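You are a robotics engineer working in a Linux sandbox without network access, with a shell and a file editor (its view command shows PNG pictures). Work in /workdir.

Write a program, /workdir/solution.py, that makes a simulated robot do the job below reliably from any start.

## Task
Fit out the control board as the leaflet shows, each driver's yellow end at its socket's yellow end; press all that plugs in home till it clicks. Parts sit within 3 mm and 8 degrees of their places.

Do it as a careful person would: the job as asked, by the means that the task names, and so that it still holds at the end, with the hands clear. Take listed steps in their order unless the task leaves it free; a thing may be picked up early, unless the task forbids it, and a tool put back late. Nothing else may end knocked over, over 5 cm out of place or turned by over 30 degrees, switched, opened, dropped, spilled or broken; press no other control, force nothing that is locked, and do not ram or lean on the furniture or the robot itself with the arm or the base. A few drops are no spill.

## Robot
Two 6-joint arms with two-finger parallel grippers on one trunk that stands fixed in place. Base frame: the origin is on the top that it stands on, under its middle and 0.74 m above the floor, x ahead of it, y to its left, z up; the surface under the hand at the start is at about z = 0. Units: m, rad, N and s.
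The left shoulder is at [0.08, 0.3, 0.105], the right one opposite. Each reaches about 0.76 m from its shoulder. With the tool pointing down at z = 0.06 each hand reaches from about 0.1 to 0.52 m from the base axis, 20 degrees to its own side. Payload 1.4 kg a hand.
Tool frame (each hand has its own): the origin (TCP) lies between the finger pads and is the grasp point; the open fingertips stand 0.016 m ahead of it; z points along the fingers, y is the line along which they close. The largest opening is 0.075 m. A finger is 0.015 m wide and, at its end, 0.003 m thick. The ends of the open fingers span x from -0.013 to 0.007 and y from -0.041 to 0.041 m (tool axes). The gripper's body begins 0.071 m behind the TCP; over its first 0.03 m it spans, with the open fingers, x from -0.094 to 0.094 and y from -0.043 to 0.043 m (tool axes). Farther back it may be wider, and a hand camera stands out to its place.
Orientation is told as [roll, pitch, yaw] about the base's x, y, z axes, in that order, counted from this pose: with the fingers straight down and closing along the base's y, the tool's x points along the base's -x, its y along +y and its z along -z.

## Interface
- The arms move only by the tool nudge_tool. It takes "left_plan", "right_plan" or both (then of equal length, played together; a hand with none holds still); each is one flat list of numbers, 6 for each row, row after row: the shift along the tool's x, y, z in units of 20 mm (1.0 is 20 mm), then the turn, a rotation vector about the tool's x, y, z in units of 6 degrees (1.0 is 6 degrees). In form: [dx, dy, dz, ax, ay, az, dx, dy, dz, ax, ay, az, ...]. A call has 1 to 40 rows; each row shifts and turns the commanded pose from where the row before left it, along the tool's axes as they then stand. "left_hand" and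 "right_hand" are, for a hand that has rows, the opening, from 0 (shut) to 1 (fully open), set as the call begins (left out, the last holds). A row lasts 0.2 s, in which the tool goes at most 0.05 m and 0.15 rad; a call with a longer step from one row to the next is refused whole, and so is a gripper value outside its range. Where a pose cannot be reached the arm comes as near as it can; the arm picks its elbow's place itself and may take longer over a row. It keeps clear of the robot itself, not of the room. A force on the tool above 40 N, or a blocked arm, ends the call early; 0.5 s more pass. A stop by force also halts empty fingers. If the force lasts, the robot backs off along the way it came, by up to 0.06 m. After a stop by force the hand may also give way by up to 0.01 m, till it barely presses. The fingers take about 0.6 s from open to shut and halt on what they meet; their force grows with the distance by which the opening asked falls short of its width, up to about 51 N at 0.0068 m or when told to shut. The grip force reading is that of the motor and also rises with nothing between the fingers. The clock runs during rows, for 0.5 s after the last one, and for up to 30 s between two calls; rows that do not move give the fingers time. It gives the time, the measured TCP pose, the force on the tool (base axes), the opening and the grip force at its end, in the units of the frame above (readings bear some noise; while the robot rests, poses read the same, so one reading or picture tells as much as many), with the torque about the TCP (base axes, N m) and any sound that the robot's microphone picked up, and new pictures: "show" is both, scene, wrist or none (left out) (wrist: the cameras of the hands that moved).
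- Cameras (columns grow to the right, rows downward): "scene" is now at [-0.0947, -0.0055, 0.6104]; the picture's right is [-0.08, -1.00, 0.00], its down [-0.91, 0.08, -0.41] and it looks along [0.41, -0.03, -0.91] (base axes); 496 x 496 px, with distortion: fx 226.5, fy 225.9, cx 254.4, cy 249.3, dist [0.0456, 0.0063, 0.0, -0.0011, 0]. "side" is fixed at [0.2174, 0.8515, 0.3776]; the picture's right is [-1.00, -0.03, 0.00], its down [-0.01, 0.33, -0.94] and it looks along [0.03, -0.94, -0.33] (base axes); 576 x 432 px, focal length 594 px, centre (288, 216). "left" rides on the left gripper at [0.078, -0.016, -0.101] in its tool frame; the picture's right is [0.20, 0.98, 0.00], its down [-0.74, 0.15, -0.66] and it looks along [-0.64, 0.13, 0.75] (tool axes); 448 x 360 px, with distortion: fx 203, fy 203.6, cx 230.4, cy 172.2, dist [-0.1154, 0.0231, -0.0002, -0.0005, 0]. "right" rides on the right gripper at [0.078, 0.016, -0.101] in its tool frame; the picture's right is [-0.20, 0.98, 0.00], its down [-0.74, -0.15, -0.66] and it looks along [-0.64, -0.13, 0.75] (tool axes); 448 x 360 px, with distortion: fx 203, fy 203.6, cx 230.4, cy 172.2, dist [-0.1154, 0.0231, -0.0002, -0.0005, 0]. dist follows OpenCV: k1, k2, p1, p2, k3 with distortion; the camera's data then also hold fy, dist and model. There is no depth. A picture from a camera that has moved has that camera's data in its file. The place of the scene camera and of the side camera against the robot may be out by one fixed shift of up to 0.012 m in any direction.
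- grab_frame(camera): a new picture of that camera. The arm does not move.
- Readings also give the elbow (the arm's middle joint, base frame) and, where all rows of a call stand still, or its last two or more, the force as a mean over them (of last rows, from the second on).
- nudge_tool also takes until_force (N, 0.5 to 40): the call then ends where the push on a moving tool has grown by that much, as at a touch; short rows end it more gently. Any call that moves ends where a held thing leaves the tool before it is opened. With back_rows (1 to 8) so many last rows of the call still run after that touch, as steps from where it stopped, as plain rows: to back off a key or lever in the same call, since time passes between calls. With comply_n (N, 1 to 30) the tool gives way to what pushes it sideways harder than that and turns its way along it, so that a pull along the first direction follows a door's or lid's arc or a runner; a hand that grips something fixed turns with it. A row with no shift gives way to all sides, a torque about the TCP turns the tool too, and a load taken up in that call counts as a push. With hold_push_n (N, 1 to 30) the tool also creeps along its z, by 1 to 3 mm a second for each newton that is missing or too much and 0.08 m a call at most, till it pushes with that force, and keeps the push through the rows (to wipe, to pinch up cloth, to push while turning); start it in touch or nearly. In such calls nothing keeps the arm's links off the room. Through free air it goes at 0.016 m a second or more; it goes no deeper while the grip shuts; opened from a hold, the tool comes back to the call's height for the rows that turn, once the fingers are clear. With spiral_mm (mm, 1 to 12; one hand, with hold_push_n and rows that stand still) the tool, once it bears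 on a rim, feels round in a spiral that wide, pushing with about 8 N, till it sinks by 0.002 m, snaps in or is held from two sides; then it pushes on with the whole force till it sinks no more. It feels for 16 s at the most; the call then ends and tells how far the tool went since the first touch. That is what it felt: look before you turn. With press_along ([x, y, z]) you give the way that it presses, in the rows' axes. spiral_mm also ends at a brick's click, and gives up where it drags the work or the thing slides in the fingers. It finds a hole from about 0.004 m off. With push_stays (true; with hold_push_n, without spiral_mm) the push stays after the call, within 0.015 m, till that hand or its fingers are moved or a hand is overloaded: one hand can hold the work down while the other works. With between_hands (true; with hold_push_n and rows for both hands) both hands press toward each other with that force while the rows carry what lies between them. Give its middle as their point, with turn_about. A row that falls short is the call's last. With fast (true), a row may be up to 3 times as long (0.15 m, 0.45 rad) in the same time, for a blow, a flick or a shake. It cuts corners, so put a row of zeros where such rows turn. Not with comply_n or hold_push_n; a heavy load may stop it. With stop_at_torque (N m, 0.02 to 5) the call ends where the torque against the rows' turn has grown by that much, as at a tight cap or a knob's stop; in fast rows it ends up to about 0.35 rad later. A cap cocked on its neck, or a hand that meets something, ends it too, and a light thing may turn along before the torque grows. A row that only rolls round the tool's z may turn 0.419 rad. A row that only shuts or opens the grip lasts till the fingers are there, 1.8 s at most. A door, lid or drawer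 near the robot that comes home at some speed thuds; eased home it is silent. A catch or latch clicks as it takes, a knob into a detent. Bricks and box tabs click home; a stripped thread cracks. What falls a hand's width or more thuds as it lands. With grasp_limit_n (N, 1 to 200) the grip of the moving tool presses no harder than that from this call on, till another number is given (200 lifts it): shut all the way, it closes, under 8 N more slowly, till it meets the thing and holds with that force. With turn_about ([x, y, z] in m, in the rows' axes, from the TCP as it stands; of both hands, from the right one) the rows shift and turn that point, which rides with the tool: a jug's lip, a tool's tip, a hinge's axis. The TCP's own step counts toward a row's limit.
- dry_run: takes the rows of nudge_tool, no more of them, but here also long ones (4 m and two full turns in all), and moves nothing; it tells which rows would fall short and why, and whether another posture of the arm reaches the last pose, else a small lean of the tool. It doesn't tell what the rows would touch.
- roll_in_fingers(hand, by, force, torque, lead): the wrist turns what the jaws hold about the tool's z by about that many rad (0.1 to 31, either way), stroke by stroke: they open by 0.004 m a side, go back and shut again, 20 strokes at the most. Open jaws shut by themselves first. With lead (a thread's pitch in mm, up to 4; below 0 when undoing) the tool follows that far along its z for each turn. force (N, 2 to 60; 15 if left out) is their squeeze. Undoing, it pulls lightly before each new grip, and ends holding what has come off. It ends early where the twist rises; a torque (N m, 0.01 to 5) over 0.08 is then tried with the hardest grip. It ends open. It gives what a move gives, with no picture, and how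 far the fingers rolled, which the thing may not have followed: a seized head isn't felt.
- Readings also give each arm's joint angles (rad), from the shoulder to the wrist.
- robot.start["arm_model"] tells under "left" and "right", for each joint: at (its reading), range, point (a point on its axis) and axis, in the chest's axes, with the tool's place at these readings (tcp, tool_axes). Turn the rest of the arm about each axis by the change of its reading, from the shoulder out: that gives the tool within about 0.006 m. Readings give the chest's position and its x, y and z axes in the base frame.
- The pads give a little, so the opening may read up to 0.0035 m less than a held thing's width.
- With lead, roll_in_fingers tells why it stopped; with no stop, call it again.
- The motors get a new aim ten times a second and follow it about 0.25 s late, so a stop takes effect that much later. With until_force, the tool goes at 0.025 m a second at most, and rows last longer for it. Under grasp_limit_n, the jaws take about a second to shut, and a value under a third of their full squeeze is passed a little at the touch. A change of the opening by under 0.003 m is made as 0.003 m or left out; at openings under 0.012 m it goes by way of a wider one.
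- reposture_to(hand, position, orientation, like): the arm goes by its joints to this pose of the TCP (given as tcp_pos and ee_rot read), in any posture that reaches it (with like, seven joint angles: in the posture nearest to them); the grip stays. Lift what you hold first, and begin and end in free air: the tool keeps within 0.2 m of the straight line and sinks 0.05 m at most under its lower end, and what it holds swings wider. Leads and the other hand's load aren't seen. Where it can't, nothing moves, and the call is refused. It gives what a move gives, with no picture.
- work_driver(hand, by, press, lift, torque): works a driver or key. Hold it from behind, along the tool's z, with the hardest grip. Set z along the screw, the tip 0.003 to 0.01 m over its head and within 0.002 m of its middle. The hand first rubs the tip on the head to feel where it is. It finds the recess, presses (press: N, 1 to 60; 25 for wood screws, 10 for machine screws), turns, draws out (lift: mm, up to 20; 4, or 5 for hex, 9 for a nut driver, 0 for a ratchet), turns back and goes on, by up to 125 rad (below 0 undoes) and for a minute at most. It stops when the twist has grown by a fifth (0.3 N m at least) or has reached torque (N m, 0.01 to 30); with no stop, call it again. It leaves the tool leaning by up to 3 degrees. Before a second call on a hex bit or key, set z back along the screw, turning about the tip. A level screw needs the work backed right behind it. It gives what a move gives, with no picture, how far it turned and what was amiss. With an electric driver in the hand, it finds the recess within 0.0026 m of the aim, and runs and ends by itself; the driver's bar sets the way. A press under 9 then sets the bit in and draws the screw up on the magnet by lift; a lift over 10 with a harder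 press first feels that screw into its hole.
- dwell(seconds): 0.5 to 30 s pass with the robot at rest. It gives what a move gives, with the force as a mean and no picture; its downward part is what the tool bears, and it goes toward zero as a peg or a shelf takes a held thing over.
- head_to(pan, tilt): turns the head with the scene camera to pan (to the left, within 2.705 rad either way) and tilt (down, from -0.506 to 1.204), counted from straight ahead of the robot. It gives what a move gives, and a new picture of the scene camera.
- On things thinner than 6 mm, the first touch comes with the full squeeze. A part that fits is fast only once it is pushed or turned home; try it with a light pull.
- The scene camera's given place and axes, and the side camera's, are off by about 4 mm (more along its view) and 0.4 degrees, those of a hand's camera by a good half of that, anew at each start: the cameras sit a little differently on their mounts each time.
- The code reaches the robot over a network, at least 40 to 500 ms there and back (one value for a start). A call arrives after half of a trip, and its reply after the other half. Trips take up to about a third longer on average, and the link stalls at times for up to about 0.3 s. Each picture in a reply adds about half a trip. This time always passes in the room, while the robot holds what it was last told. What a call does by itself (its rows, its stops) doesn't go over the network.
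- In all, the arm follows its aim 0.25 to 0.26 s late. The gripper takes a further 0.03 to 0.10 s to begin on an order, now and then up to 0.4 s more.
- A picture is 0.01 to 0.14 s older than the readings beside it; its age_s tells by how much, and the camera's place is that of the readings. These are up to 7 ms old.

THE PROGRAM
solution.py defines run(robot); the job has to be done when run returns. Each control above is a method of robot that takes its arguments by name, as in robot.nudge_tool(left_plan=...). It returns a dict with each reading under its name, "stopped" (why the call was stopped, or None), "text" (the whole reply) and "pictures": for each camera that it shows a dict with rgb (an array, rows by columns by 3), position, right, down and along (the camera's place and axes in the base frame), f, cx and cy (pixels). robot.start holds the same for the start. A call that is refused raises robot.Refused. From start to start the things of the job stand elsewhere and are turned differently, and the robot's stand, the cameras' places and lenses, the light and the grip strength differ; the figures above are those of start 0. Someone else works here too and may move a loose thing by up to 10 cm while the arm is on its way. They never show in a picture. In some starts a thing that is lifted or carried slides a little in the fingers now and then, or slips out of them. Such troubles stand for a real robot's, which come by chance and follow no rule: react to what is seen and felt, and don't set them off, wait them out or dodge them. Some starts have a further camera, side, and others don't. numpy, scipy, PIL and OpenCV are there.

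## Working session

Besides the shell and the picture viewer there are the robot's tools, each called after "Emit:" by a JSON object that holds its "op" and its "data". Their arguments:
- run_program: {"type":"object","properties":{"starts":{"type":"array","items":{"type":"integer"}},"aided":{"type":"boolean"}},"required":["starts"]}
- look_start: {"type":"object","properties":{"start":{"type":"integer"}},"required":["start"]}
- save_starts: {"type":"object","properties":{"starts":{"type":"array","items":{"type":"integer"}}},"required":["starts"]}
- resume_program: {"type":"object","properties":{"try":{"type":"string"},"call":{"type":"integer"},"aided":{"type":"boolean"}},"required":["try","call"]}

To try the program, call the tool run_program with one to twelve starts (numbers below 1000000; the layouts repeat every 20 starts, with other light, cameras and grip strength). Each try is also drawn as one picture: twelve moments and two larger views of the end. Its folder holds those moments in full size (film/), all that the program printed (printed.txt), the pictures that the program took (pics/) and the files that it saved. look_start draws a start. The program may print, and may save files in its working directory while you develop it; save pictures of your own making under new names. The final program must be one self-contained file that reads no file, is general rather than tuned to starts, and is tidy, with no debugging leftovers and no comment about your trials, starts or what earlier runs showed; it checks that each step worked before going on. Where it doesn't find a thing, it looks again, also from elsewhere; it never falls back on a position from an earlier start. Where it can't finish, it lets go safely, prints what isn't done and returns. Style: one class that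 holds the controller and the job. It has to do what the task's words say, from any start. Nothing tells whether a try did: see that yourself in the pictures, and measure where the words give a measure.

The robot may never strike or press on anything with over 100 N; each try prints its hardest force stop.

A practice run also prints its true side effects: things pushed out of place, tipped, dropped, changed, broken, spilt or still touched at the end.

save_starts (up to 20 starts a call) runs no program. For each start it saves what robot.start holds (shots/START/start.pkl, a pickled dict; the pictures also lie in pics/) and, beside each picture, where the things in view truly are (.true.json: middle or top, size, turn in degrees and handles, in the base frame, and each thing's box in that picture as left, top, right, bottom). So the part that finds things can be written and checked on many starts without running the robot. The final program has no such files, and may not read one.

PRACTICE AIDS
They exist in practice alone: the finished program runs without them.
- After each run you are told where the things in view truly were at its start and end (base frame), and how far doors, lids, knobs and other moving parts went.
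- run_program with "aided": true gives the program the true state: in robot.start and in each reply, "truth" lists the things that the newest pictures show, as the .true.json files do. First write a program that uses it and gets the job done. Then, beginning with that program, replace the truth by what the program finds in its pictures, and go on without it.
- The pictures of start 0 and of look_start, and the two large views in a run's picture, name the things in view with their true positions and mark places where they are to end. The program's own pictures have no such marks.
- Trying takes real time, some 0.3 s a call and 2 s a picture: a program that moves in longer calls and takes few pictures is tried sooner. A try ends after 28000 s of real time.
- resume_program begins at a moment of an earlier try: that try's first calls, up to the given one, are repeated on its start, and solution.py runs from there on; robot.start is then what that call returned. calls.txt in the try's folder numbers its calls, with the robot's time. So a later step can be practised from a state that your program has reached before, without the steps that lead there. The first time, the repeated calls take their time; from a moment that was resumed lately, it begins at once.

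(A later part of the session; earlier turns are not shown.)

```bash
cd /workdir; cat src/c_models.py
```

```text
from b_shapes import *


# ---------------------------------------------------------------- the robot's own shape

# Cross-sections of a finger from its tip back: z, x from, x to, inner face, outer face.
FINGER = ((15.2, -3.4, 6.5, 0, 2.5), (13.7, -5.3, 6.9, 0, 2.8), (-7.5, -24.2, 6.8, 0.3, 6.4),
          (-22.3, -37.4, 7.1, 1.3, 11.1), (-47.3, -59.6, 7.1, 2.7, 21.8), (-57.3, -81, 6, 3.5, 27.1),
          (-64, -92, 7, 3.5, 28))
TIP = np.array([1.5, 0, 15.2]) * MM


def hand_shape(hand, inner, outer=None):
    """A hand with its fingers at an opening, or with the room they sweep between two openings."""
    inner, outer = inner / MM / 2, (outer or inner) / MM / 2
    pieces = []
    for side in (-1, 1):
        cuts = [(z, x0, x1, *sorted((side * (inner + y0), side * (outer + y1)))) for z, x0, x1, y0, y1 in FINGER]
        pieces += [wedge(low, high, 'finger' if low[0] > -50 else 'unknown') for high, low in zip(cuts, cuts[1:])]
    body = [block((-96, 9), span(0, 2 * max(48, outer + 30)), (-100, -60)), block((-76, -12), (-32, 32), (-170, -100))]
    camera = [block((64, 98), span(-16 * SIDE[hand], 30), (-121, -87)),
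              block((-12, 70), span(-8 * SIDE[hand], 28), (-135, -105))]
    return solid(pieces + body + camera, blunt=0.1)


def hand_balls(hand, steps):
    """Points on a shut hand with their radii, and the side to which each moves as it opens."""
    corners = hand_shape(hand, 0).corners
    groups = [([1], 0, -1), ([7], 0, 1), ([0], 0, -1), ([6], 0, 1), ([2, 3], 1, -1), ([8, 9], 1, 1),
              ([4], 2, -1), ([10], 2, 1), ([12, 13, 14, 15], 2, 0)]
    rows = [(*point, (0, 2 * MM, 5 * MM)[level], side)
            for which, level, side in groups for point in skin(corners[which], steps[level])]
    rows = np.unique(np.round(rows, 4), axis=0)
    return Record(points=rows[:, :3], radii=rows[:, 3], sides=rows[:, 4:] * Y_AXIS / 2)


ARM_SHAPES = [solid([block((-48, 48), (-48, 48), (-105, 45))]), solid([block((-45, 45), (-42, 42), (-45, 305))]),
              solid([block((-55, 45), (-38, 38), (-40, 285))]), solid([block((-75, 45), (-42, 42), (-35, 110))])]
ARM_BALLS = [(1, (0.1, 0.18, 0.264), 0.05), (2, (0.07, 0.13, 0.19, 0.25), 0.042), (3, (0.037, 0.074), 0.045)]
STAND = solid([block((-120, 65), (-50, 50), (0, 700))] + [block((15, 105), span(y, 220), (0, 20)) for y in (-305, 305)]
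              + [block((10, 110), span(y, 100), (0, 100)) for y in (-300, 300)])
TABLE = solid([block((-300, 1200), (-1200, 1200), (-300, 0))])
BACKDROP = solid([block((-9000, 9000), (-9000, 9000), (3000, 3100), 'wood')])


# ---------------------------------------------------------------- the things of the job

HALF_TURN = pose(np.diag([-1.0, -1.0, 1.0]))
DRIVER_SOCKETS, FUSE_HOLDERS = (-72, -36, 0, 36, 72), (-88, -56, -24)


def slot(x, y, width, length, top):
    return block(span(x, width), span(y, length), (top - 1, top + 0.02), 'slot')


def board_shape():
    """The control board: x runs toward the extruder socket, y toward the terminals."""
    body = [block((-125, 125), (-85, 85), (0, 34), 'case'), block((-112.3, 112.3), (-72.2, 72.2), (38.4, 40), 'pcb'),
            block(span(22, 30.3), span(-43, 30.3), (40, 51.1), 'black'),
            block(span(72, 9.3), span(-43, 28.3), (40, 49.1), 'cream')]
    details = [slot(72, -43, 2.7, 22.2, 49.1), block(span(90, 13.35), (-85.02, -84), span(18, 5.5), 'slot')]
    details += [block(span(5.5 * k - 20, 2.8), (-85.02, -84), span(16, 17.1), 'slot') for k in range(12)]
    marks = [(10, -33, 51), (34, -33, 51), (72, -39, 49), (90, -85, 18), (-20, -85, 16), (40, -85, 16)]
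    bounds = [block((-82, 82), (46, 70), (40, 51.1))]
    for x in DRIVER_SOCKETS:
        body += [block(span(x, 19.5), span(26, 27.4), (40, 49), 'black')]
        details += [slot(x - 6.35, 26, 2.9, 21.6, 49), slot(x + 6.35, 26, 2.9, 21.6, 49),
                    block(span(x, 19.54), span(38.2, 3.04), (40, 49.1), 'yellow'),
                    rod(x, 50, 3.55, (40, 49.2), 'black'), rod(x, 50, 3.55, (49.2, 49.5), 'white'),
                    block(span(x, 18), span(65.5, 9), (40, 51.1), 'terminal')]
        marks += [(x, 42, 49), (x, 12, 49), (x, 65, 51)]
    for x in FUSE_HOLDERS:
        body += [block(span(x, 9.3), span(-43, 23.3), (40, 50.1), 'black')]
        details += [slot(x, -43, 2.9, 16.8, 50.1)]
        marks += [(x, -38, 50)]
    for x, width, length in ((-80, 7.8, 5.8), (-50, 11.8, 5.8), (-2, 15.8, 15.8), (44, 9.9, 7.9), (82, 14, 6)):
        details += [block(span(x, width), span(-13 if x == -80 else -12, length), (40, 41.7), 'black')]
        marks += [(x, -12, 42)]
    for s in (-1, 1):
        details += [block(span(s * 105, 10), (-70, 70), (-2.9, 0))]
        details += [rod(s * 102, 26, 5.5, (40, 43.1), 'steel'), rod(s * 102, 26, 2.3, (40, 59.5), 'steel'),
                    slot(22 + s * 8, -43, 2.9, 16.7, 51.1),
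                    rod(s * 106, -66, 2.9, (40, 41), 'steel'), rod(s * 106, 66, 2.9, (40, 41), 'steel')]
        bounds += [block(span(s * 102, 6), span(26, 6), (40, 60))]
        marks += [(s * 102, 26, 43), (s * 112, -72, 40), (s * 112, 72, 40), (s * 125, -85, 34)]
    return solid(body + details, body + bounds, marks=np.array(marks) * MM, blunt=0.1)


def driver_shape(colour):
    """Like every part: the plane z = 0 meets its seat, and it plugs in along -z."""
    body = [block(span(0, 15.2), span(0, 20.3), (2.5, 4.1), 'white'), block(span(0, 14), (5.3, 10), (4.1, 10), 'yellow')]
    details = [block(span(0, 10.4), (-10, 4), (4.1, 7.1), colour)]
    details += [block(span(k * 2.925, 1.3), (-10, 4), (4.1, 16), colour) for k in range(-2, 3)]
    bounds = [block(span(0, 13), (-10, 4), (4.1, 16))]
    for x in (-6.35, 6.35):
        body += [block(span(x, 2.5), span(0, 20.3), (0, 2.5), 'black')]
        details += [block(span(x, 0.64), span((k - 3.5) * 2.54, 0.64), (-6, 0), 'gold') for k in range(8)]
        bounds += [block(span(x, 0.64), span(0, 18.4), (-6, 0))]
    return solid(body + details, body + bounds, kind='driver', colour=colour, top=np.array([0, -1.5, 16]) * MM, twins=[np.eye(4)], plug=9 * MM, blunt=0.1,
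                 ups=np.array([X_AXIS, -X_AXIS, Y_AXIS, -Y_AXIS, -Z_AXIS]))


def fuse_shape(colour):
    pieces = [block(span(0, 4), span(0, 18.5), (0, 10.5), colour), block(span(0, 5), span(0, 19), (10.5, 12.5), colour)]
    pieces += [block(span(0, 0.8), span(y, 5.2), (-7, 0), 'steel') for y in (-4.65, 4.65)]
    return solid(pieces, kind='fuse', colour=colour, twins=[np.eye(4), HALF_TURN], plug=7 * MM, blunt=0.1,
                 ups=np.array([X_AXIS, -X_AXIS]))


def relay_shape():
    pieces = [block(span(0, 28), span(0, 28), (0, 25), 'orange')]
    pieces += [block(span(x, 0.8), span(y, 6.3), (-9, 0), 'steel') for x in (-8, 8) for y in (-4.3, 4.3)]
    return solid(pieces, kind='relay', colour='orange', twins=[np.eye(4), HALF_TURN], plug=9 * MM, blunt=0.1,
                 ups=np.r_[np.eye(3), -np.eye(3)])


def radio_shape():
    pieces = [block(span(0, 1.6), span(0, 25), (0, 22), 'purple'), block(span(0, 6), span(0, 25), (22, 32), 'purple'),
              block(span(0, 1.6), span(0, 21), (-6, 0), 'purple')]
    shield = block(span(0, 3), span(0, 16), (4, 20), 'shield')
    return solid(pieces + [shield], pieces, kind='radio', colour='purple', twins=[np.eye(4), HALF_TURN], plug=6 * MM, blunt=0.1,
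                 ups=np.array([X_AXIS, -X_AXIS, Z_AXIS]))


def stick_shape():
    pieces = [block(span(0, 18), span(0, 9), (0, 40), 'ivory'), block(span(0, 12), span(0, 4.5), (-12, 0), 'steel')]
    return solid(pieces, kind='stick', colour='ivory', twins=[np.eye(4), HALF_TURN], plug=12 * MM, blunt=0.1,
                 ups=np.array([Y_AXIS, -Y_AXIS]))


def bridge_shape():
    deck = [block(span(0, 220), span(0, 46), (30, 40), 'grey')]
    details = [rod(x, 0, 19, (29.98, 40.02), 'black', 16) for x in (-52, 0, 52)]
    details += [rod(x, 0, 5.5, (0, 30), 'grey') for x in (-102, 102)]
    legs = [block(span(x, 11), span(0, 11), (0, 30)) for x in (-102, 102)]
    return solid(deck + details, deck + legs, kind='bridge', colour='grey', twins=[np.eye(4), HALF_TURN], plug=17 * MM,
                 blunt=0.1, ups=np.array([Y_AXIS, -Y_AXIS, Z_AXIS, -Z_AXIS]))


def leaflet_steps():
    """What goes where on the control board, in the leaflet's order."""
    axis_driver = driver_shape('blue')
    rows = [(f'{name} driver', axis_driver, (x, 26, 46)) for name, x in zip(('X', 'Y', 'Z1', 'Z2'), DRIVER_SOCKETS)]
    rows += [('extruder driver', driver_shape('red'), (DRIVER_SOCKETS[-1], 26, 46))]
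    rows += [(f'{amps} A fuse', fuse_shape(colour), (x, -43, 50.1))
             for amps, colour, x in zip((10, 15, 30), ('scarlet', 'blue', 'green'), FUSE_HOLDERS)]
    rows += [('relay', relay_shape(), (22, -43, 51.1)), ('radio card', radio_shape(), (72, -43, 49.1)),
             ('memory stick', stick_shape(), (90, -85, 18)), ('fan bridge', bridge_shape(), (0, 26, 43.1))]
    return [Record(name=name, shape=shape, seat=pose(spin(X_AXIS, np.pi / 2 * (shape.kind == 'stick')), np.array(at) * MM))
            for name, shape, at in rows]


def holder(x, y, width, length, top, slots, long):
    return [block(span(x, width), span(y, length), (9, top), 'pink')] + [slot(x + s, y, 2.9, long, top) for s in slots]


def parts_board_shape(hand):
    """The board with foam holders on one hand's side, its y axis pointing away from the robot."""
    if hand == 'left':
        groups = [holder(x, y, 22.5, 29.3, 19, (-6.35, 6.35), 21.6) for x, y in ((-65, -75), (0, -75), (65, -75), (0, 0))]
        groups += [holder(-40, 75, 30.5, 30.5, 20, (-8, 8), 16.7), holder(55, 60, 12, 29, 19, (0,), 22),
                   [block(span(-65, 29.3), span(0, 22.5), (9, 19), 'pink'), slot(-65, -6.35, 21.6, 2.9, 19),
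                    slot(-65, 6.35, 21.6, 2.9, 19)]]
    else:
        groups = [holder(x, -75, 12.5, 25.5, 20, (0,), 16.8) for x in (-80, -30, 20)]
        groups += [[block(span(x, 4), span(55, 4), (9, 12), 'black')] for x in (-102, 102)]
    plate = block(span(0, 210 if hand == 'left' else 250), (-120, 120), (0, 9), 'ply')
    marks = np.r_[[g[0].verts[4:].mean(0) for g in groups], plate.verts[4:]]
    rest = [block(span(80, 12), (-78, -48), (9, 15))] * (hand == 'right')
    return solid([plate] + sum(groups, rest), [plate] + rest + [g[0] for g in groups], marks=marks, blunt=0.25)


def leaflet_shape():
    """The leaflet leans back from its foot, which runs along its y axis."""
    return solid([wedge((0, 0, 193, -210, 210), (267, 186, 195, -210, 210))])


LEAFLET_FOOT = solid([block((0, 30), (-212, 212), (0, 1), 'paper'), block((-20, 0), (-240, 240), (0, 1), 'wood'),
                      block((0, 30), (-245, -222), (0, 1), 'wood'), block((0, 30), (222, 245), (0, 1), 'wood')])
```

```bash
cd /workdir; cat src/d_vision.py
```

```text
from c_models import *


# ---------------------------------------------------------------- drawing

def lens_of(f, fy, cx, cy, dist, size):
    """A camera's optics, with the rays of its pixels at single and double density."""
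    lens = Record(K=np.array([[f, 0, cx], [0, fy, cy], [0, 0, 1]]), f=f, dist=np.array(dist, float), size=size, rays={})
    for fine in (1, 2):
        col, row = np.meshgrid(np.arange(size[0] * fine), np.arange(size[1] * fine))
        jitter = (np.stack([row, col], -1) * 0.381966 % 1 - 0.5) * (fine > 1)
        rays = rays_of(lens, (np.stack([col, row], -1) + 0.5 + jitter) / fine - 0.5).astype(F32)
        lens.rays[fine] = rays[..., 0].copy(), rays[..., 1].copy()
    (uy, ux), (vy, vx) = map(np.gradient, lens.rays[1])
    lens.stretch = np.stack([vy, -uy, -vx, ux], -1) / (ux * vy - uy * vx)[..., None]
    lens.widest = 1.05 * float(np.hypot(*lens.rays[1]).max())
    return lens


def rays_of(lens, px):
    px = np.asarray(px, float)
    flat = cv2.undistortPointsIter(px.reshape(-1, 1, 2), lens.K, lens.dist, None, None, (1, 12, 0))
    return np.concatenate([flat.reshape(px.shape), np.ones(px.shape[:-1] + (1,))], -1)


def pixels(lens, P):
    depth = np.maximum(P[..., 2], 1e-3)
    x, y = P[..., 0] / depth, P[..., 1] / depth
    r2 = np.minimum(x * x + y * y, lens.widest ** 2)
    k1, k2, p1, p2, k3 = lens.dist
    gain = 1 + r2 * (k1 + r2 * (k2 + r2 * k3))
    return np.stack([lens.K[0, 0] * (x * gain + p2 * r2) + lens.K[0, 2],
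                     lens.K[1, 1] * (y * gain + p1 * r2) + lens.K[1, 2]], -1)


def in_picture(lens, px, border=0):
    return ((px >= border) & (px <= np.subtract(lens.size, 1 + border))).all(-1)


def flow(lens, P, pivot):
    """Pixels of camera points, and how they move with a twist about the pivot."""
    px = pixels(lens, P)
    return px, np.moveaxis(pixels(lens, carry(twist(np.eye(6) * 1e-4, pivot), P)) - px, 0, -1) / 1e-4


def window_of(lens, P, pad):
    px = pixels(lens, P)
    return np.clip([px.min(0) - pad, px.max(0) + pad + 1], 0, lens.size).astype(int)


def crop(image, window, fine=1):
    (x0, y0), (x1, y1) = window * fine
    return image[y0:y1, x0:x1]


def blur(image, sigma):
    return cv2.GaussianBlur(image, (0, 0), sigma).reshape(image.shape) if sigma > 0 else image


def halved(image):
    small = cv2.resize(image, (image.shape[1] // 2, image.shape[0] // 2), interpolation=cv2.INTER_AREA)
    return small.reshape(small.shape[:2] + image.shape[2:])


def render(lens, window, shape, X, others=()):
    """Keys and inverse depth of a shape at double density; other shapes hide it. X leads into the camera's frame."""
    U, V = (crop(g, window, 2) for g in lens.rays[2])
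    nearness, keys = np.zeros(U.shape, F32), np.zeros(U.shape, np.uint8)
    for rank, (body, Y) in enumerate([(shape, X), *others]):
        if rank == 1:
            screen = np.where(nearness > 0, nearness * (1 + 0.001 * nearness), np.inf)
        verts = carry(Y, body.verts)
        px = pixels(lens, verts)
        low, high = np.minimum.reduceat(px, body.firsts), np.maximum.reduceat(px, body.firsts)
        pad = 1 + np.minimum(((high - low).max(1, keepdims=True) / 45) ** 2, 200)
        boxes = np.clip(2 * (np.stack([low - pad, high + pad + 1], 1) - window[0]), 0, U.shape[::-1]).astype(int)
        shown = (boxes[:, 1] > boxes[:, 0]).all(1) & (np.maximum.reduceat(verts[:, 2], body.firsts) > 0.01)
        for k in np.flatnonzero(shown):
            p, box = body.pieces[k], boxes[k]
            normals = p.normals @ Y[:3, :3].T
            d = p.offsets + normals @ Y[:3, 3]
            planes = (normals / np.where(abs(d) < 1e-9, 1e-9, d)[:, None]).astype(F32)
            u, v, far = crop(U, box), crop(V, box), crop(screen if rank else nearness, box).copy()
            near, ids = np.full(u.shape, np.inf, F32), np.ones(u.shape, np.uint8)
            for a, front, key in zip(planes, d < 0, p.ids):
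                w = a[0] * u + a[1] * v + a[2]
                if not front:
                    np.maximum(far, w, out=far)
                    continue
                if not rank:
                    np.copyto(ids, key, where=w < near)
                np.minimum(near, w, out=near)
            hit = (near > far) & (d < 0).any()
            np.copyto(crop(keys, box), ids, where=hit)
            if not rank:
                np.copyto(crop(nearness, box), near, where=hit)
    return keys, nearness


# ---------------------------------------------------------------- fitting a shape to a picture

def filled_in(values, weight, sigma):
    """A smooth estimate of the values from the weighted pixels, taken from farther off where there are none."""
    rows, cols = weight.shape
    sums = blur(np.concatenate([values * weight[..., None], weight[..., None]], -1), sigma)
    wide = cv2.resize(blur(cv2.resize(sums, (cols // 3 + 1, rows // 3 + 1)), sigma), (cols, rows))
    sums = sums + 0.02 * wide + 1e-4 * wide.mean((0, 1))
    return sums[..., :-1] / (sums[..., -1:] + 1e-12)


def compare(view, shape, X, others, pivot, soft):
    """Normal equations for the twist that brings the drawn shape onto the picture; shades are fitted along."""
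    lens, sigma = view.lens, np.hypot(view.blur, soft)
    window = window_of(lens, carry(X, shape.verts), 6 + 3 * soft)
    if np.diff(window, axis=0).min() < 8:
        return None
    keys, nearness = render(lens, window, shape, X, others)
    shown = np.flatnonzero(np.bincount(keys.ravel(), minlength=3)[2:]) + 2
    cover = np.stack([blur(halved((keys == k).astype(F32)), sigma) for k in (0, 1, *shown)], -1)
    back, known, cover = cover[..., 0], np.clip(1 - 8 * cover[..., 1], 0, 1), cover[..., 2:]
    image = blur(crop(view.rgb, window), soft)
    moments = np.concatenate([image, (image * image).sum(-1, keepdims=True)], -1)
    ground = filled_in(moments, known * (back > 0.97), 1.5 + soft)
    unrest, ground = np.maximum(ground[..., 3] - (ground[..., :3] ** 2).sum(-1), 0), ground[..., :3]
    weight = known * (back < 0.97) / (1 + back * back * unrest / 300)
    used = weight > 0
    if (used & (back < 0.5)).sum() < 12:
        return None

    a, y, trust, paints = cover[used], (image - back[..., None] * ground)[used], weight[used], shape.colours[shown]
    gain = ((a @ paints * y).sum() + 1) / (((a @ paints) ** 2).sum() + 1)
    stiffness = 1.5 + 15 * soft
    for _ in range(2):
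        aw = a.T * trust
        colours = np.linalg.solve(aw @ a + stiffness * np.eye(len(shown)), aw @ y + stiffness * gain * paints)
        trust = weight[used] / (1 + ((y - a @ colours) ** 2).sum(1) / 1500)
    drawn = cover @ colours.astype(F32) + back[..., None] * ground
    rest = image - drawn
    for k in np.flatnonzero((weight[used] @ a > 150) & (soft == 0)):
        drawn += cover[..., k, None] * filled_in(rest, known * cover[..., k] ** 4 + F32(1e-6), 4)
    rest = image - drawn
    error = (rest * rest).sum(-1)

    gx, gy = (cv2.Sobel(drawn, -1, *d, ksize=1) / 2 for d in ((1, 0), (0, 1)))
    noise = 60 + 0.02 * (gx * gx + gy * gy).sum(-1)
    near = cv2.dilate(nearness, np.ones((int(4 * sigma + 2) | 1,) * 2, np.uint8))[1::2, 1::2]
    used &= near > 0
    u, v = (crop(g, window)[used][:, None] for g in lens.rays[1])
    near, stretch, gx, gy = near[used][:, None], crop(lens.stretch, window)[used], gx[used], gy[used]
    gu, gv = gx * stretch[:, :1] + gy * stretch[:, 2:3], gx * stretch[:, 1:2] + gy * stretch[:, 3:]
    pull = -np.stack([gu, gv, -gu * u - gv * v], -1) * near[..., None]
    lever = np.stack([u, v, 1 + 0 * u], -1) / near[..., None] - pivot
    J = np.concatenate([pull, np.cross(lever, pull)], -1).reshape(-1, 6)
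    Jw = J.T * np.repeat((weight / (noise + blur(error, 1.0)))[used], 3)
    info, pull = Jw @ J, Jw @ rest[used].ravel()
    # Neighbouring pixels err alike, so no fit is believed to better than a part of a pixel.
    sharpness = np.trace(info[:2, :2]) / 2 * (norm(pivot) / lens.f) ** 2
    scale = 1 / (4 + sharpness * (shape.blunt * (1 + soft)) ** 2)
    misfit, plain = np.log1p(error / noise), np.log1p(((image - blur(image, 1.5 + soft)) ** 2).sum(-1) / 60)
    return Record(info=info * scale, pull=pull * scale, cost=float((weight * misfit).sum() / weight.sum()),
                  edges=float((known * (back < 0.995) * (plain - misfit)).sum()))


def align(view, shape, X, others, belief, softs):
    """The pose near X that best fits both the picture and the belief, with the last normal equations."""
    firmness, fit = np.linalg.inv(belief.cov), None
    for soft, steps in softs:
        for _ in range(steps):
            fit = compare(view, shape, X, others, belief.pivot, soft)
            if fit is None:
                return None
            fit.X = X
            step = np.linalg.solve(fit.info + firmness, fit.pull - firmness @ gap(X, belief.X, belief.pivot))
            X = twist(1.4 * step, belief.pivot) @ X
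            if step @ fit.info @ step < 0.3:
                break
    return fit


def align_all(shots, shape, X, softs, tilt=0.4):
    """Fits a shape in the base frame to several pictures, each of whose cameras may be slightly off."""
    firm, loose = np.linalg.inv(scatter(0.0008, 0.005)), np.linalg.inv(scatter(0.008, [tilt, tilt, 0.4]))
    start, poses = X, [X] * len(shots)
    for soft in softs:
        pivot, terms = carry(X, shape.middle), []
        total, pull = loose.copy(), -loose @ gap(X, start, pivot)
        for shot, Y in zip(shots, poses):
            fit = compare(shot.view, shape, shot.into @ Y, shot.others, carry(shot.into, pivot), soft)
            axes, off = np.kron(np.eye(2), shot.into[:3, :3]), gap(Y, X, pivot)
            info, own = (axes.T @ fit.info @ axes, fit.pull @ axes) if fit else (0 * firm, 0 * off)
            give = np.linalg.inv(info + firm)
            total += firm @ give @ info
            pull += firm @ give @ (own + info @ off)
            terms.append((give, own - firm @ off))
        step = np.linalg.solve(total, pull)
        poses = [twist(1.4 * give @ (own + firm @ step), pivot) @ Y for (give, own), Y in zip(terms, poses)]
        X = twist(1.4 * step, pivot) @ X
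    return X, poses, np.linalg.inv(total)


def traits(rgb):
    grey = rgb.mean(-1, keepdims=True)
    return np.concatenate([(rgb[..., :2] - rgb[..., 1:]) * (110 / (grey + 35)), 45 * np.log(grey + 18)], -1)


def peak_offset(before, at, after):
    return (before - after) / (2 * (before - 2 * at + after) - 1e-9)


def lock(view, shape, X, others, cov, pivot, reach):
    """Moves a large shape onto the picture by matching patches round its marks; also tells how many agree."""
    lens = view.lens
    keys, _ = render(lens, np.array([(0, 0), lens.size]), shape, X, others)
    colours = shape.colours * np.array([1 if k[1] in (5, -1) else 0.6 for k in shape.keys], F32)[:, None]
    hidden, want = halved((keys == 1).astype(F32)), traits(blur(halved(colours[keys]), 0.8))
    have = cv2.copyMakeBorder(traits(blur(view.rgb, 0.5)), *[reach] * 4, cv2.BORDER_REPLICATE)
    marks, found = carry(X, shape.marks), []
    for mark, px in zip(marks, pixels(lens, marks)):
        if mark[2] < 0.03 or not in_picture(lens, px, 3):
            continue
        window = window_of(lens, mark[None], np.clip(0.015 * lens.f / mark[2], 5, 22))
        if crop(hidden, window).mean() > 0.1:
            continue
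        match = cv2.matchTemplate(crop(have, window + [[0], [2 * reach]]), crop(want, window), cv2.TM_CCOEFF_NORMED)
        j, i = np.unravel_index(match.argmax(), match.shape)
        if match[j, i] > 0.4 and 0 < i < 2 * reach and 0 < j < 2 * reach:
            offset = i + peak_offset(*match[j, i - 1:i + 2]), j + peak_offset(*match[j - 1:j + 2, i])
            found.append([*mark, *(px + offset - reach)])
    if len(found) < 3:
        return X, 0
    marks, seen = np.hsplit(np.array(found), [3])
    px, J = flow(lens, marks, pivot)
    firmness = np.linalg.inv(cov)
    picks = np.random.default_rng(0).random((150, len(marks))).argsort()[:, :3]
    At = J[picks].reshape(-1, 6, 6).transpose(0, 2, 1)
    steps = np.linalg.solve(At @ At.transpose(0, 2, 1) + firmness, At @ (seen - px)[picks].reshape(-1, 6, 1))[..., 0]
    error = ((seen - px - np.einsum('nij,kj->kni', J, steps)) ** 2).sum(-1)
    step = steps[np.argmin(np.minimum(error, 6).sum(1) + 0.3 * (steps @ firmness * steps).sum(1))]
    for _ in range(5):
        px, J = flow(lens, carry(twist(step, pivot), marks), pivot)
        error = ((seen - px) ** 2).sum(-1)
        Jw = J / (1 + error[:, None, None] / 1.5) ** 2
        step += np.linalg.solve(np.einsum('nij,nik->jk', Jw, J) + firmness,
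                                np.einsum('nij,ni->j', Jw, seen - px) - firmness @ step)
    return twist(step, pivot) @ X, int((error < 2).sum())


# ---------------------------------------------------------------- finding a shape by its colours

def unlikeness(look, colour, shadow):
    """How unlike the traits of each pixel are to a colour, lit or in shadow at some cost; from 0 to 2.5."""
    least = 2.5
    for shade, cost in ((np.array(colour), 0), (np.multiply(colour, [0.5, 0.44, 0.37]) + [7, 5, 3], shadow)):
        own = traits(shade.astype(F32))
        vivid = np.r_[own[:2] - 11, 0]
        spread = np.diag([3.3, 3.3, 12]) ** 2 + np.outer(vivid, vivid) / 20
        off = (look - own) @ np.linalg.cholesky(np.linalg.inv(spread)).astype(F32)
        least = np.minimum(least, cost + 1.2 * np.log1p((off * off).sum(-1) / 3))
    return least


def evidence(rgb, paints, grounds):
    """How much each pixel speaks for each paint rather than for one of the background colours."""
    look = traits(rgb)
    ground = np.min([unlikeness(look, colour, 0.8) for colour in grounds], 0)
    signs = np.stack([ground - unlikeness(look, PAINT[paint], 0.2) for paint in paints], -1)
    if 'steel' in paints:  # It mirrors the other paints.
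        steel = signs[..., paints.index('steel')]
        np.maximum(steel, signs.max(-1) - 0.4, out=steel)
    return signs


def grounds_round(view, spot, radius):
    """The main colours in a ring round a camera point."""
    ring = spin(Z_AXIS, np.arange(48) * np.pi / 24)[:, None, :, 0] * radius * np.array([1.05, 1.2, 1.35, 1.5])[:, None]
    px = np.clip(pixels(view.lens, spot + ring @ facing(spot).T), 0, np.subtract(view.lens.size, 1)).astype(int)
    samples = view.rgb[px[..., 1], px[..., 0]].reshape(-1, 3)
    cv2.setRNGSeed(0)
    _, labels, colours = cv2.kmeans(samples, 4, None, (1, 8, 0), 2, cv2.KMEANS_PP_CENTERS)
    return colours[np.bincount(labels.ravel(), minlength=4) > 0.12 * len(samples)] + 1


def stencils_of(shape, size=28, count=160):
    """Where a shape's paints show from many sides."""
    if shape.stencils is None:
        cell = 2.15 * shape.radius / size
        lens = lens_of(0.2 / cell, 0.2 / cell, size / 2 - 0.5, size / 2 - 0.5, np.zeros(5), (size, size))
        k = np.arange(count)
        sides = np.swapaxes(spin(Z_AXIS, k * 2.399963) @ spin(Y_AXIS, np.arccos(1 - (2 * k + 1) / count)), 1, 2)
        window = np.array([(0, 0), lens.size])
        keys = [render(lens, window, shape, pose(R, 0.2 * Z_AXIS - R @ shape.middle))[0] for R in sides]
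        masks = np.array([halved(shape.named[k]).ravel() for k in keys])
        shape.stencils = Record(size=size, cell=cell, sides=sides, masks=masks)
    return shape.stencils


def guesses(view, shape, spot, grounds, up, keep, turns=24, slack=6):
    """Likely poses of a shape whose middle is near a camera point; those that lie flat are favoured."""
    stencils = stencils_of(shape)
    size, wide = stencils.size, stencils.size + 2 * slack
    steps = (np.arange(wide) - wide / 2 + 0.5) * stencils.cell
    plane = np.stack([*np.meshgrid(steps, steps), np.zeros((wide, wide))], -1).reshape(-1, 3)
    rolls = facing(spot) @ spin(Z_AXIS, np.arange(turns) * 2 * np.pi / turns)
    points = carry(pose(rolls, spot), plane).reshape(-1, 3)
    window = window_of(view.lens, points, 2)
    if np.diff(window, axis=0).min() < 4:
        return []
    signs = evidence(crop(view.rgb, window), shape.names, grounds) * crop(view.open, window)[..., None]
    signs = blur(signs, 0.5 * stencils.cell * view.lens.f / norm(spot))
    px = (pixels(view.lens, points) - window[0]).astype(F32).reshape(-1, wide, 2)
    patches = np.stack([cv2.remap(s.copy(), px, None, cv2.INTER_LINEAR) for s in np.moveaxis(signs, -1, 0)], -1)
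    patches = patches.reshape(turns, wide, wide, -1)
    shifts = np.array([(i, j) for i in range(0, 2 * slack + 1, 2) for j in range(0, 2 * slack + 1, 2)])
    scores = np.stack([patches[:, j:j + size, i:i + size].reshape(turns, -1) @ stencils.masks.T for i, j in shifts])
    centres = carry(pose(rolls, spot), np.pad(shifts[scores.argmax(0)] - slack, [(0, 0), (0, 0), (0, 1)]) * stencils.cell)
    R, scores = (rolls[:, None] @ stencils.sides).reshape(-1, 3, 3), scores.max(0).ravel()
    scores = scores + 0.15 * abs(scores.max()) * abs(up @ R).max(1) ** 8
    found = []
    for _ in range(keep):
        k = scores.argmax()
        found.append(pose(R[k], centres.reshape(-1, 3)[k] - R[k] @ shape.middle))
        for twin in shape.twins:
            scores[(R * (R[k] @ twin[:3, :3])).sum((1, 2)) > 1 + 2 * np.cos(0.6)] = -np.inf
    return found


def merit(view, shape, X, others, grounds, reach=0):
    """The best shift of a shape in the picture within reach, the evidence for it, and the pixels it covers."""
    window = window_of(view.lens, carry(X, shape.verts), 2)
    if np.diff(window, axis=0).min() < 4:
        return X, 0, 0
    masks = halved(shape.named[render(view.lens, window, shape, X, others)[0]])
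    wide = window + [[-reach], [reach]]
    inside = np.clip(wide, 0, view.lens.size)
    signs = evidence(crop(view.rgb, inside), shape.names, grounds) * crop(view.open, inside)[..., None]
    signs = np.pad(signs, [*abs(wide - inside).T[::-1], (0, 0)])
    match = sum(cv2.matchTemplate(signs[..., k], masks[..., k], cv2.TM_CCORR) for k in range(masks.shape[-1]))
    j, i = np.unravel_index(match.argmax(), match.shape)
    middle = carry(X, shape.middle)
    ray = rays_of(view.lens, pixels(view.lens, middle) + (i - reach, j - reach))
    return shifted(X, unit(ray) * norm(middle) - middle), float(match[j, i]), float(masks.sum())


PLAN_CELL, PLAN_LOW, PLAN_HIGH = 0.003, np.array([0, -0.7]), np.array([0.8, 0.7])


def plan_pixels(view, camera, height):
    """For the cells of a level grid over the table: their pixels, and whether the picture shows them."""
    x, y = np.meshgrid(*map(np.arange, PLAN_LOW, PLAN_HIGH, [PLAN_CELL] * 2))
    P = carry(inv(camera), np.stack([x, y, np.full(x.shape, height)], -1).reshape(-1, 3)).reshape(x.shape + (3,))
    px = pixels(view.lens, P).astype(F32)
    shown = in_picture(view.lens, px, 1) & (norm(P[..., :2]) < view.lens.widest * P[..., 2])
    return px * shown[..., None], shown * cv2.remap(view.open, px * shown[..., None], None, cv2.INTER_LINEAR)


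def plan_of(views, height, paints, grounds):
    """The evidence for each paint on a level grid, as the mean over pictures given with their cameras."""
    total, weight = 0, 0.05
    for view, camera in views:
        px, shown = plan_pixels(view, camera, height)
        signs = evidence(cv2.remap(view.rgb, px, None, cv2.INTER_LINEAR), paints, grounds)
        total, weight = total + signs * shown[..., None], weight + shown[..., None]
    return (total / weight).astype(F32)


def plan_search(plan, shape, paints, yaws, lying=np.eye(3)):
    """For each turn about the vertical: how well a shape's top view fits the plan at best, and its pose there."""
    size = 2 * int(shape.radius / PLAN_CELL) + 3
    lens = lens_of(5 / PLAN_CELL, 5 / PLAN_CELL, size // 2, size // 2, np.zeros(5), (size, size))
    top_view = pose(DOWN @ lying, 5 * Z_AXIS - DOWN @ lying @ shape.middle)
    masks = halved(shape.named[render(lens, np.array([(0, 0), lens.size]), shape, top_view)[0]])[:, ::-1]
    found = []
    for yaw in yaws:
        turn = cv2.getRotationMatrix2D((size // 2, size // 2), -np.degrees(yaw), 1)
        match = sum(cv2.filter2D(plan[..., k], -1, cv2.warpAffine(masks[..., shape.names.index(paint)], turn, (size, size)),
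                                 borderType=cv2.BORDER_CONSTANT) for k, paint in enumerate(paints))
        j, i = np.unravel_index(match.argmax(), match.shape)
        R = spin(Z_AXIS, yaw) @ lying
        origin = PLAN_LOW + np.array([i, j]) * PLAN_CELL - (R @ shape.middle)[:2]
        found.append((float(match[j, i]), pose(R, [*origin, -(shape.verts @ R[2]).min()])))
    return sorted(found, key=lambda f: -f[0])
```

```bash
cd /workdir; cat src/e_filter.py src/f_motion.py
```

```text
from d_vision import *


# ---------------------------------------------------------------- the controller and the job

# Errors of an arm in the filter's state: joint offsets, their drift with posture, sag per N m, camera mount, base.
OFFSET, DRIFT, SAG, MOUNT, BASE = (np.arange(k, min(k + 6, 27)) for k in range(0, 27, 6))
DRIFT_SIZE = 0.0025
ARM_ERRORS = np.r_[np.radians([0.8, 0.7, 0.9, 4, 2.2, 3.2]), [DRIFT_SIZE] * 6, np.array([1, 1, 1.5, 3, 5, 5]) * 1e-3,
                   [0.0028] * 3, [0.003] * 3, [0.0025] * 3]
USUAL_SAG = np.array([0, 0.5, 1.5, 3.5, 2, 0]) * 1e-3
FIRST = {'left': 0, 'right': 27, 'scene': 54, 'things': 60}


def arm_scatter(hand):
    """Covariance of an arm's errors: whatever its joints' offsets are, its readings are nearly right at home."""
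    home = joints_for(hand, pose(DOWN, [0.4, 0.3 * SIDE[hand], 0.12]))[0]
    mix = np.diag(ARM_ERRORS)
    mix[BASE, :6] = (tool_at(hand, home) - tool_at(hand, home + mix[:6, :6] / 100))[:, :3, 3].T * 100
    return mix @ mix.T


class Setback(Exception):
    """A step did not work; the caller may try it again."""


class Job:
    """Holds what is known about the robot and the table, moves the arms and fits the parts."""

    def setup(self, robot):
        self.robot = robot
        self.rng = np.random.default_rng(0)
        self.lenses, self.gains, self.things = {}, {}, []
        self.state = np.zeros(FIRST['things'])
        self.cov = np.diag(np.r_[np.zeros(FIRST['scene']), [0.008] * 3, [0.007] * 3] ** 2)
        for hand in HANDS:
            cells = slice(FIRST[hand], FIRST[hand] + len(ARM_ERRORS))
            self.cov[cells, cells] = arm_scatter(hand)
        self.mounts = {h: inv(tool_reading(robot.start, h)) @ camera_reading(robot.start['pictures'][h]) for h in HANDS}
        self.q, self.opening, self.fences, self.clicks = {}, {}, [], 0
        self.balls = {hand: hand_balls(hand, (0.006, 0.014, 0.035)) for hand in HANDS}
        self.close_balls = {hand: hand_balls(hand, (0.004, 0.016, 0.05)) for hand in HANDS}
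        self.note(robot.start)
        self.board, self.leaflet = self.add('control board', board_shape()), self.add('leaflet', leaflet_shape())
        self.trays = {hand: self.add('parts board', parts_board_shape(hand)) for hand in HANDS}
        self.steps = leaflet_steps()
        self.parts = [self.add(step.shape.kind, step.shape) for step in self.steps]

    # ------------------------------------------------------------ the filter

    def add(self, name, shape, **more):
        thing = Record(name=name, shape=shape, X=None, holder=None, cells=np.arange(6) + len(self.state), **more)
        self.state, self.cov = np.pad(self.state, (0, 6)), np.pad(self.cov, (0, 6))
        self.things.append(thing)
        return thing

    def place(self, thing, X, cov, holder=None):
        """Starts the estimate of a thing anew, in the frame of the table or of the hand or board that holds it."""
        thing.X, thing.holder = X, holder
        self.cov[thing.cells], self.cov[:, thing.cells] = 0, 0
        self.loosen(thing, cov)

    def loosen(self, thing, cov):
        self.cov[np.ix_(thing.cells, thing.cells)] += cov

    def note(self, reply):
        """Takes in the readings of a reply."""
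        self.reply = reply
        self.clicks += any(sound in str(reply.get('heard')) for sound in ('snap', 'click'))
        for hand in HANDS:
            q = joints_for(hand, tool_reading(reply, hand))[0]
            moved = norm(q - self.q.get(hand, q))
            if moved > 0.002:
                kept, cells = 0.96 * np.exp(-moved / 0.8), FIRST[hand] + DRIFT
                self.state[cells] *= kept
                self.cov[cells] *= kept
                self.cov[:, cells] *= kept
                self.cov[cells, cells] += (1 - kept ** 2) * DRIFT_SIZE ** 2
            self.q[hand], self.opening[hand] = q, reply[hand + '_gripper_width']

    def joint_errors(self, hand, q, state):
        e = state[..., FIRST[hand]:]
        return e[..., OFFSET] + e[..., DRIFT] + (e[..., SAG] + USUAL_SAG) * gravity_torques(hand, q)

    def links(self, hand, q, state=None):
        """Where the links and the tool truly are at these joint readings."""
        state = self.state if state is None else state
        return shifted(link_frames(hand, q + self.joint_errors(hand, q, state)), state[..., None, FIRST[hand] + BASE])

    def tool(self, hand, state=None):
        return self.links(hand, self.q[hand], state)[..., -1, :, :]

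    def joints(self, hand, M):
        """The joint readings at which the tool truly is at these poses, and their room to the limits."""
        true, room = joints_for(hand, shifted(M, -self.state[FIRST[hand] + BASE]))
        q = true - self.joint_errors(hand, true - self.joint_errors(hand, true, self.state), self.state)
        return q, np.minimum(room, joint_room(q))

    def mount(self, hand, state):
        return twist(state[..., FIRST[hand] + MOUNT], self.mounts[hand][:3, 3]) @ self.mounts[hand]

    def camera(self, view, state=None):
        state = self.state if state is None else state
        if view.name == 'scene':
            return twist(state[..., FIRST['scene']:FIRST['things']], view.given[:3, 3]) @ view.given
        return self.links(view.name, view.q[view.name], state)[..., -1, :, :] @ self.mount(view.name, state)

    def where(self, thing, state=None):
        """A thing's pose in the base frame."""
        X = thing.X
        if state is not None and len(thing.cells):
            X = twist(state[..., thing.cells], carry(X, thing.shape.middle)) @ X
        if thing.holder is None:
            return X
        return (self.tool(thing.holder, state) if thing.holder in HANDS else self.where(self.board, state)) @ X

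    def middle(self, thing):
        return carry(self.where(thing), thing.shape.middle)

    def belief(self, thing, view, state=None, pivot=None):
        """A thing's pose as a camera should see it, how that depends on the state, and how sure it is."""
        state = self.state if state is None else state
        cells = np.unique(np.r_[:FIRST['things'], self.board.cells, thing.cells])
        states = np.tile(state, (len(cells) + 1, 1))
        states[np.arange(len(cells)) + 1, cells] += 1e-4
        X = inv(self.camera(view, states)) @ self.where(thing, states)
        pivot = carry(X[0], thing.shape.middle) if pivot is None else pivot
        J = np.zeros((6, len(state)))
        J[:, cells] = gap(X[1:], X[0], pivot).T / 1e-4
        return Record(X=X[0], pivot=pivot, J=J, cov=J @ self.cov @ J.T + 1e-10 * np.eye(6))

    def fuse(self, thing, view, fit, pivot):
        """Updates the whole state with the fit of one thing in one picture."""
        state = self.state
        for _ in range(3):
            belief = self.belief(thing, view, state, pivot)
            miss = gap(fit.X, belief.X, pivot) + belief.J @ (state - self.state)
            gain = self.cov @ belief.J.T @ np.linalg.inv(np.eye(6) + fit.info @ belief.cov)
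            state = self.state + gain @ (fit.pull + fit.info @ miss)
        self.cov -= gain @ fit.info @ belief.J @ self.cov
        self.state, self.cov = state, (self.cov + self.cov.T) / 2
        for other in self.things:
            if other.X is not None:
                other.X = twist(state[other.cells], carry(other.X, other.shape.middle)) @ other.X
            state[other.cells] = 0

    # ------------------------------------------------------------ pictures

    def view_of(self, name, picture):
        """A picture at full and at half size."""
        views, rgb = [], picture['rgb'].astype(F32) * self.gains.get(name, F32(1))
        for k in (1, 2):
            optics = (picture['f'] / k, picture.get('fy', picture['f']) / k, (picture['cx'] + 0.5) / k - 0.5,
                      (picture['cy'] + 0.5) / k - 0.5, tuple(picture.get('dist', [0] * 5)), rgb.shape[1::-1])
            if optics not in self.lenses:
                self.lenses[optics] = lens_of(*optics)
            views.append(Record(name=name, rgb=rgb, lens=self.lenses[optics], blur=0.65 if k == 1 else 0.4,
                                given=camera_reading(picture), q=dict(self.q), opening=dict(self.opening),
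                                open=np.ones(rgb.shape[:2], F32)))
            rgb = halved(rgb)
        views[0].half = views[1]
        return views[0]

    def balance(self, name, picture):
        """Sets a camera's colour gains so that the wood in its picture has its usual colour."""
        view = self.masked(self.view_of(name, picture))
        px, shown = plan_pixels(view, self.camera(view), 0)
        near = (shown > 0.99)[60:-60, 35:190]
        rgb = cv2.remap(view.rgb, px, None, cv2.INTER_LINEAR)[60:-60, 35:190][near]
        wood = rgb[(rgb[:, 0] > 1.05 * rgb[:, 1]) & (rgb[:, 1] > 1.1 * rgb[:, 2]) & (rgb[:, 0] > 70)]
        self.gains[name] = (np.array(PAINT['wood']) / np.median(wood, 0)).astype(F32)

    def masked(self, view, thing=None, things=None):
        """The view with what the robot and known things cover marked as not open."""
        others = self.others(view, thing, things)
        keys, _ = render(view.half.lens, np.array([(0, 0), view.half.lens.size]), BACKDROP, np.eye(4), others)
        covered = cv2.dilate((keys == 1).astype(np.uint8), np.ones((3, 3), np.uint8))
        view.open = 1 - cv2.resize(covered.astype(F32), view.lens.size)
        return view

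    def arm_shapes(self, hand, view=None):
        """An arm and its hand as they stand now, or as they stood for a picture."""
        frames = self.links(hand, (view or self).q[hand])
        return list(zip(ARM_SHAPES, frames)) + [(hand_shape(hand, (view or self).opening[hand]), frames[-1])]

    def others(self, view, thing=None, things=None):
        """What may hide a thing in a picture, in the camera's frame."""
        shapes = [(t.shape, shifted(self.where(t), -0.003 * Z_AXIS * (t in self.trays.values())))
                  for t in (self.things if things is None else things) if t is not thing and t.X is not None]
        shapes += self.arm_shapes('left', view) + self.arm_shapes('right', view)
        into = inv(self.camera(view))
        return [(shape, into @ X) for shape, X in shapes]

    def sight_fingers(self, view):
        """Learns how the camera sits on its hand from the fingers in its picture."""
        hand = view.name
        fingers = Record(shape=hand_shape(hand, self.opening[hand]), X=np.eye(4), holder=hand, cells=np.arange(0))
        belief = self.belief(fingers, view)
        fit = align(view.half, fingers.shape, belief.X, [], belief, [(4, 10), (2, 8), (0.8, 4)])
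        fit = fit and align(view, fingers.shape, fit.X, [], belief, [(0, 6)])
        if fit:
            self.fuse(fingers, view, fit, belief.pivot)

    def sight_large(self, thing, view):
        """Measures the control board or a parts board in a picture; tells whether it was found near its place."""
        belief, others, shape = self.belief(thing, view), self.others(view, thing), thing.shape
        px, J = flow(view.lens, carry(belief.X, shape.marks), belief.pivot)
        shown = in_picture(view.lens, px, 5) & (carry(belief.X, shape.marks)[:, 2] > 0.03)
        if shown.sum() < 3:
            return False
        doubt = np.sqrt(np.einsum('nij,jk,nik->n', J, belief.cov, J)[shown].max())
        X = belief.X
        if doubt > 3:
            X, _ = lock(view.half, shape, X, others, belief.cov, belief.pivot, int(min(doubt + 3, 26)))
        X, agree = lock(view, shape, X, others, belief.cov + scatter(0.001, 0.005), belief.pivot, 8)
        fit = agree >= min(5, 1 + len(shape.marks) // 4) and align(view, shape, X, others, belief, [(0, 4)])
        if not fit:
            return False
        miss = gap(fit.X, belief.X, belief.pivot)
        self.log('large', thing.name, view.name, 'doubt', doubt, 'agree', agree, shown.sum(), 'cost', fit.cost, 'miss', miss * 1e3, 'chi', miss @ np.linalg.solve(belief.cov, miss))
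        self.fuse(thing, view, fit, belief.pivot)
        return True

    def log(self, *words):
        print(*[np.round(w, 2) if isinstance(w, (float, np.ndarray, np.floating)) else w for w in words], flush=True)
from e_filter import *

JOINT_WEIGHTS = np.array([1, 1, 1, 0.7, 0.7, 0.45])
REST = np.array([0.35, -0.6, 1.75, 1.3, 0, 0])
STILL = [0.0] * 6


class Job(Job):
    # ------------------------------------------------------------ moving

    def held(self, hand):
        return next((t for t in self.things if t.holder == hand), None)

    def walls(self, hand=None, without=()):
        """All that a hand must keep clear of; with no hand, the same without the arms."""
        shapes = [(TABLE, np.eye(4)), (STAND, np.eye(4))] + self.fences
        shapes += self.arm_shapes(OTHER[hand]) if hand else []
        shapes += [(t.shape, self.where(t)) for t in self.things
                   if t.X is not None and t not in without and t.holder not in set(HANDS) - {OTHER.get(hand)}]
        return joined([walls_of(*shape) for shape in shapes])

    def room(self, hand, q, walls, opening=None, load=True, beyond=0.03):
        """How far an arm, its hand and its load stay off the walls at these joint readings."""
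        frames, balls, part = self.links(hand, q), self.balls[hand], self.held(hand)
        points, radii = balls.points + balls.sides * (self.opening[hand] if opening is None else opening), balls.radii
        if load and part:
            points, radii = np.r_[points, carry(part.X, part.shape.skin)], np.pad(radii, (0, len(part.shape.skin)))
        room = clearance(walls, carry(frames[..., -1, :, :], points), radii, beyond)
        for link, heights, radius in ARM_BALLS:
            centres = carry(frames[..., link, :, :], np.outer(heights, Z_AXIS))
            room = np.minimum(room, clearance(walls, centres, radius, beyond))
        return room

    def nudge(self, hand, rows=STILL, opening=None, **options):
        if opening is not None:
            options[hand + '_hand'] = float(np.clip(opening / FULL_OPENING, 0, 1))
        self.note(self.robot.nudge_tool(**{hand + '_plan': np.ravel(rows).tolist()}, **options))
        return self.reply

    def follow(self, hand, q, **options):
        """Moves along joint readings that begin with the present ones; tells why it stopped early, if it did."""
        rows = rows_for(tool_at(hand, q))
        for first in range(0, len(rows), 40):
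            stopped = self.nudge(hand, rows[first:first + 40], **options)['stopped']
            if stopped:
                return stopped
        return None

    def leg(self, hand, start, end, step=0.04, turn=0.14):
        """Joint readings on the straight way between two postures, near enough to each other to be rows."""
        rows = rows_for(tool_at(hand, np.linspace(start, end, 11)))
        count = 10 * max(norm(rows[:, :3]).max() * 0.02 / step, norm(rows[:, 3:]).max() * np.radians(6) / turn)
        return np.linspace(start, end, int(count) + 2)

    def route(self, hand, goal, margin=0.022):
        """Postures that lead to the goal clear of everything, found on a lazily checked random roadmap."""
        walls, ends = self.walls(hand), np.array([self.q[hand], goal])
        end_room, end_tools = self.room(hand, ends, walls), self.links(hand, ends)[:, -1]

        def clear(q):
            corners = carry(self.links(hand, q)[:, -1], [TIP, (0.09, 0, -0.1), (-0.09, 0, -0.1)])
            away = norm(corners[:, None] - carry(end_tools, [TIP, (0.09, 0, -0.1), (-0.09, 0, -0.1)])).max(-1)
            return self.room(hand, q, walls) > np.minimum(margin, (end_room - 0.002 + 0.15 * away).min(1))

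        if clear(self.leg(hand, *ends, 0.012, 0.07)).all():
            return ends
        backed = [shifted(M, way * far) for M in end_tools for far in (0.03, 0.07)
                  for way in (Z_AXIS, -M[:3, 2], unit(Z_AXIS - M[:3, 2] + 1e-3))]
        backed, reach = self.joints(hand, np.array(backed))
        for spread in (0.35, 0.7):
            nodes = ends[0] + self.rng.random((120, 1)) * (ends[1] - ends[0]) + spread * self.rng.normal(size=(120, 6))
            nodes = np.r_[backed[reach > 0.03], np.clip(nodes, JOINT_LOW + 0.1, JOINT_HIGH - 0.1)]
            nodes = np.r_[ends, nodes[clear(nodes)][:60]]
            cost, checked = norm((nodes[:, None] - nodes) * JOINT_WEIGHTS) + 0.1, set()
            for _ in range(150):
                way = cheapest_way(cost)
                if way is None:
                    break
                for a, b in sorted(set(zip(way, way[1:])) - checked):
                    if not clear(self.leg(hand, nodes[a], nodes[b], 0.012, 0.07)).all():
                        cost[a, b] = cost[b, a] = np.inf
                        break
                    checked.add((a, b))
                else:
                    return nodes[way]
        return None

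    def travel(self, hand, goal, postures=None):
        """Goes to a posture by a clear way."""
        for _ in range(2):
            postures = self.route(hand, goal) if postures is None else postures
            if postures is None:
                raise Setback(f'the {hand} hand finds no clear way')
            path = np.concatenate([self.leg(hand, a, b) for a, b in zip(postures, postures[1:])])
            stopped, postures = self.follow(hand, path), None
            if stopped:
                raise Setback(f'the {hand} hand was stopped: {stopped}')
            if norm(rows_for(tool_at(hand, np.array([self.q[hand], goal])))[0]) < 1:
                return
        raise Setback(f'the {hand} hand falls short of its goal')

    def rest(self, hand):
        goal = REST * [SIDE[hand], 1, 1, 1, 1, 1]
        if norm(self.q[hand] - goal) > 0.2:
            self.travel(hand, goal)

    def slide(self, hand, M, step=0.015, **options):
        """Moves the tool straight to a pose."""
        q, _ = self.joints(hand, straight(self.tool(hand), M, step))
        return self.follow(hand, q, **options)

    def viewpoint(self, hand, spot, near, far, cost, target=None, rows=(-0.6, -0.25), count=4000):
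        """Goes to a posture whose camera sees the spot; cost rates the directions and distances it is seen from."""
        side, distance = unit(self.rng.normal(size=(count, 3))), self.rng.uniform(near, far, count)
        ray = np.c_[self.rng.uniform(-0.5, 0.5, count), self.rng.uniform(*rows, count), np.ones(count)]
        R = facing(-side) @ spin(Z_AXIS, self.rng.uniform(-np.pi, np.pi, count)) @ np.swapaxes(facing(ray), 1, 2)
        q, reach = self.joints(hand, pose(R, spot + side * distance[:, None]) @ inv(self.mount(hand, self.state)))
        total = cost(side, distance) + 0.25 * norm((q - self.q[hand]) * JOINT_WEIGHTS)
        order = [k for k in np.argsort(total) if reach[k] > 0.08 and np.isfinite(total[k])]
        walls, screens = self.walls(hand), self.walls(hand, [target])
        for first in range(0, len(order), 25):
            some = np.array(order[first:first + 25])
            sight = spot + side[some, None] * np.linspace(0.18 * distance[some], distance[some], 20).T[..., None]
            for k in some[(self.room(hand, q[some], walls) > 0.02) & (clearance(screens, sight) > 0.002)][:2]:
                postures = self.route(hand, q[k])
                if postures is not None:
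                    self.travel(hand, q[k], postures)
                    return side[k]
        raise Setback(f'the {hand} camera cannot see the spot')
```

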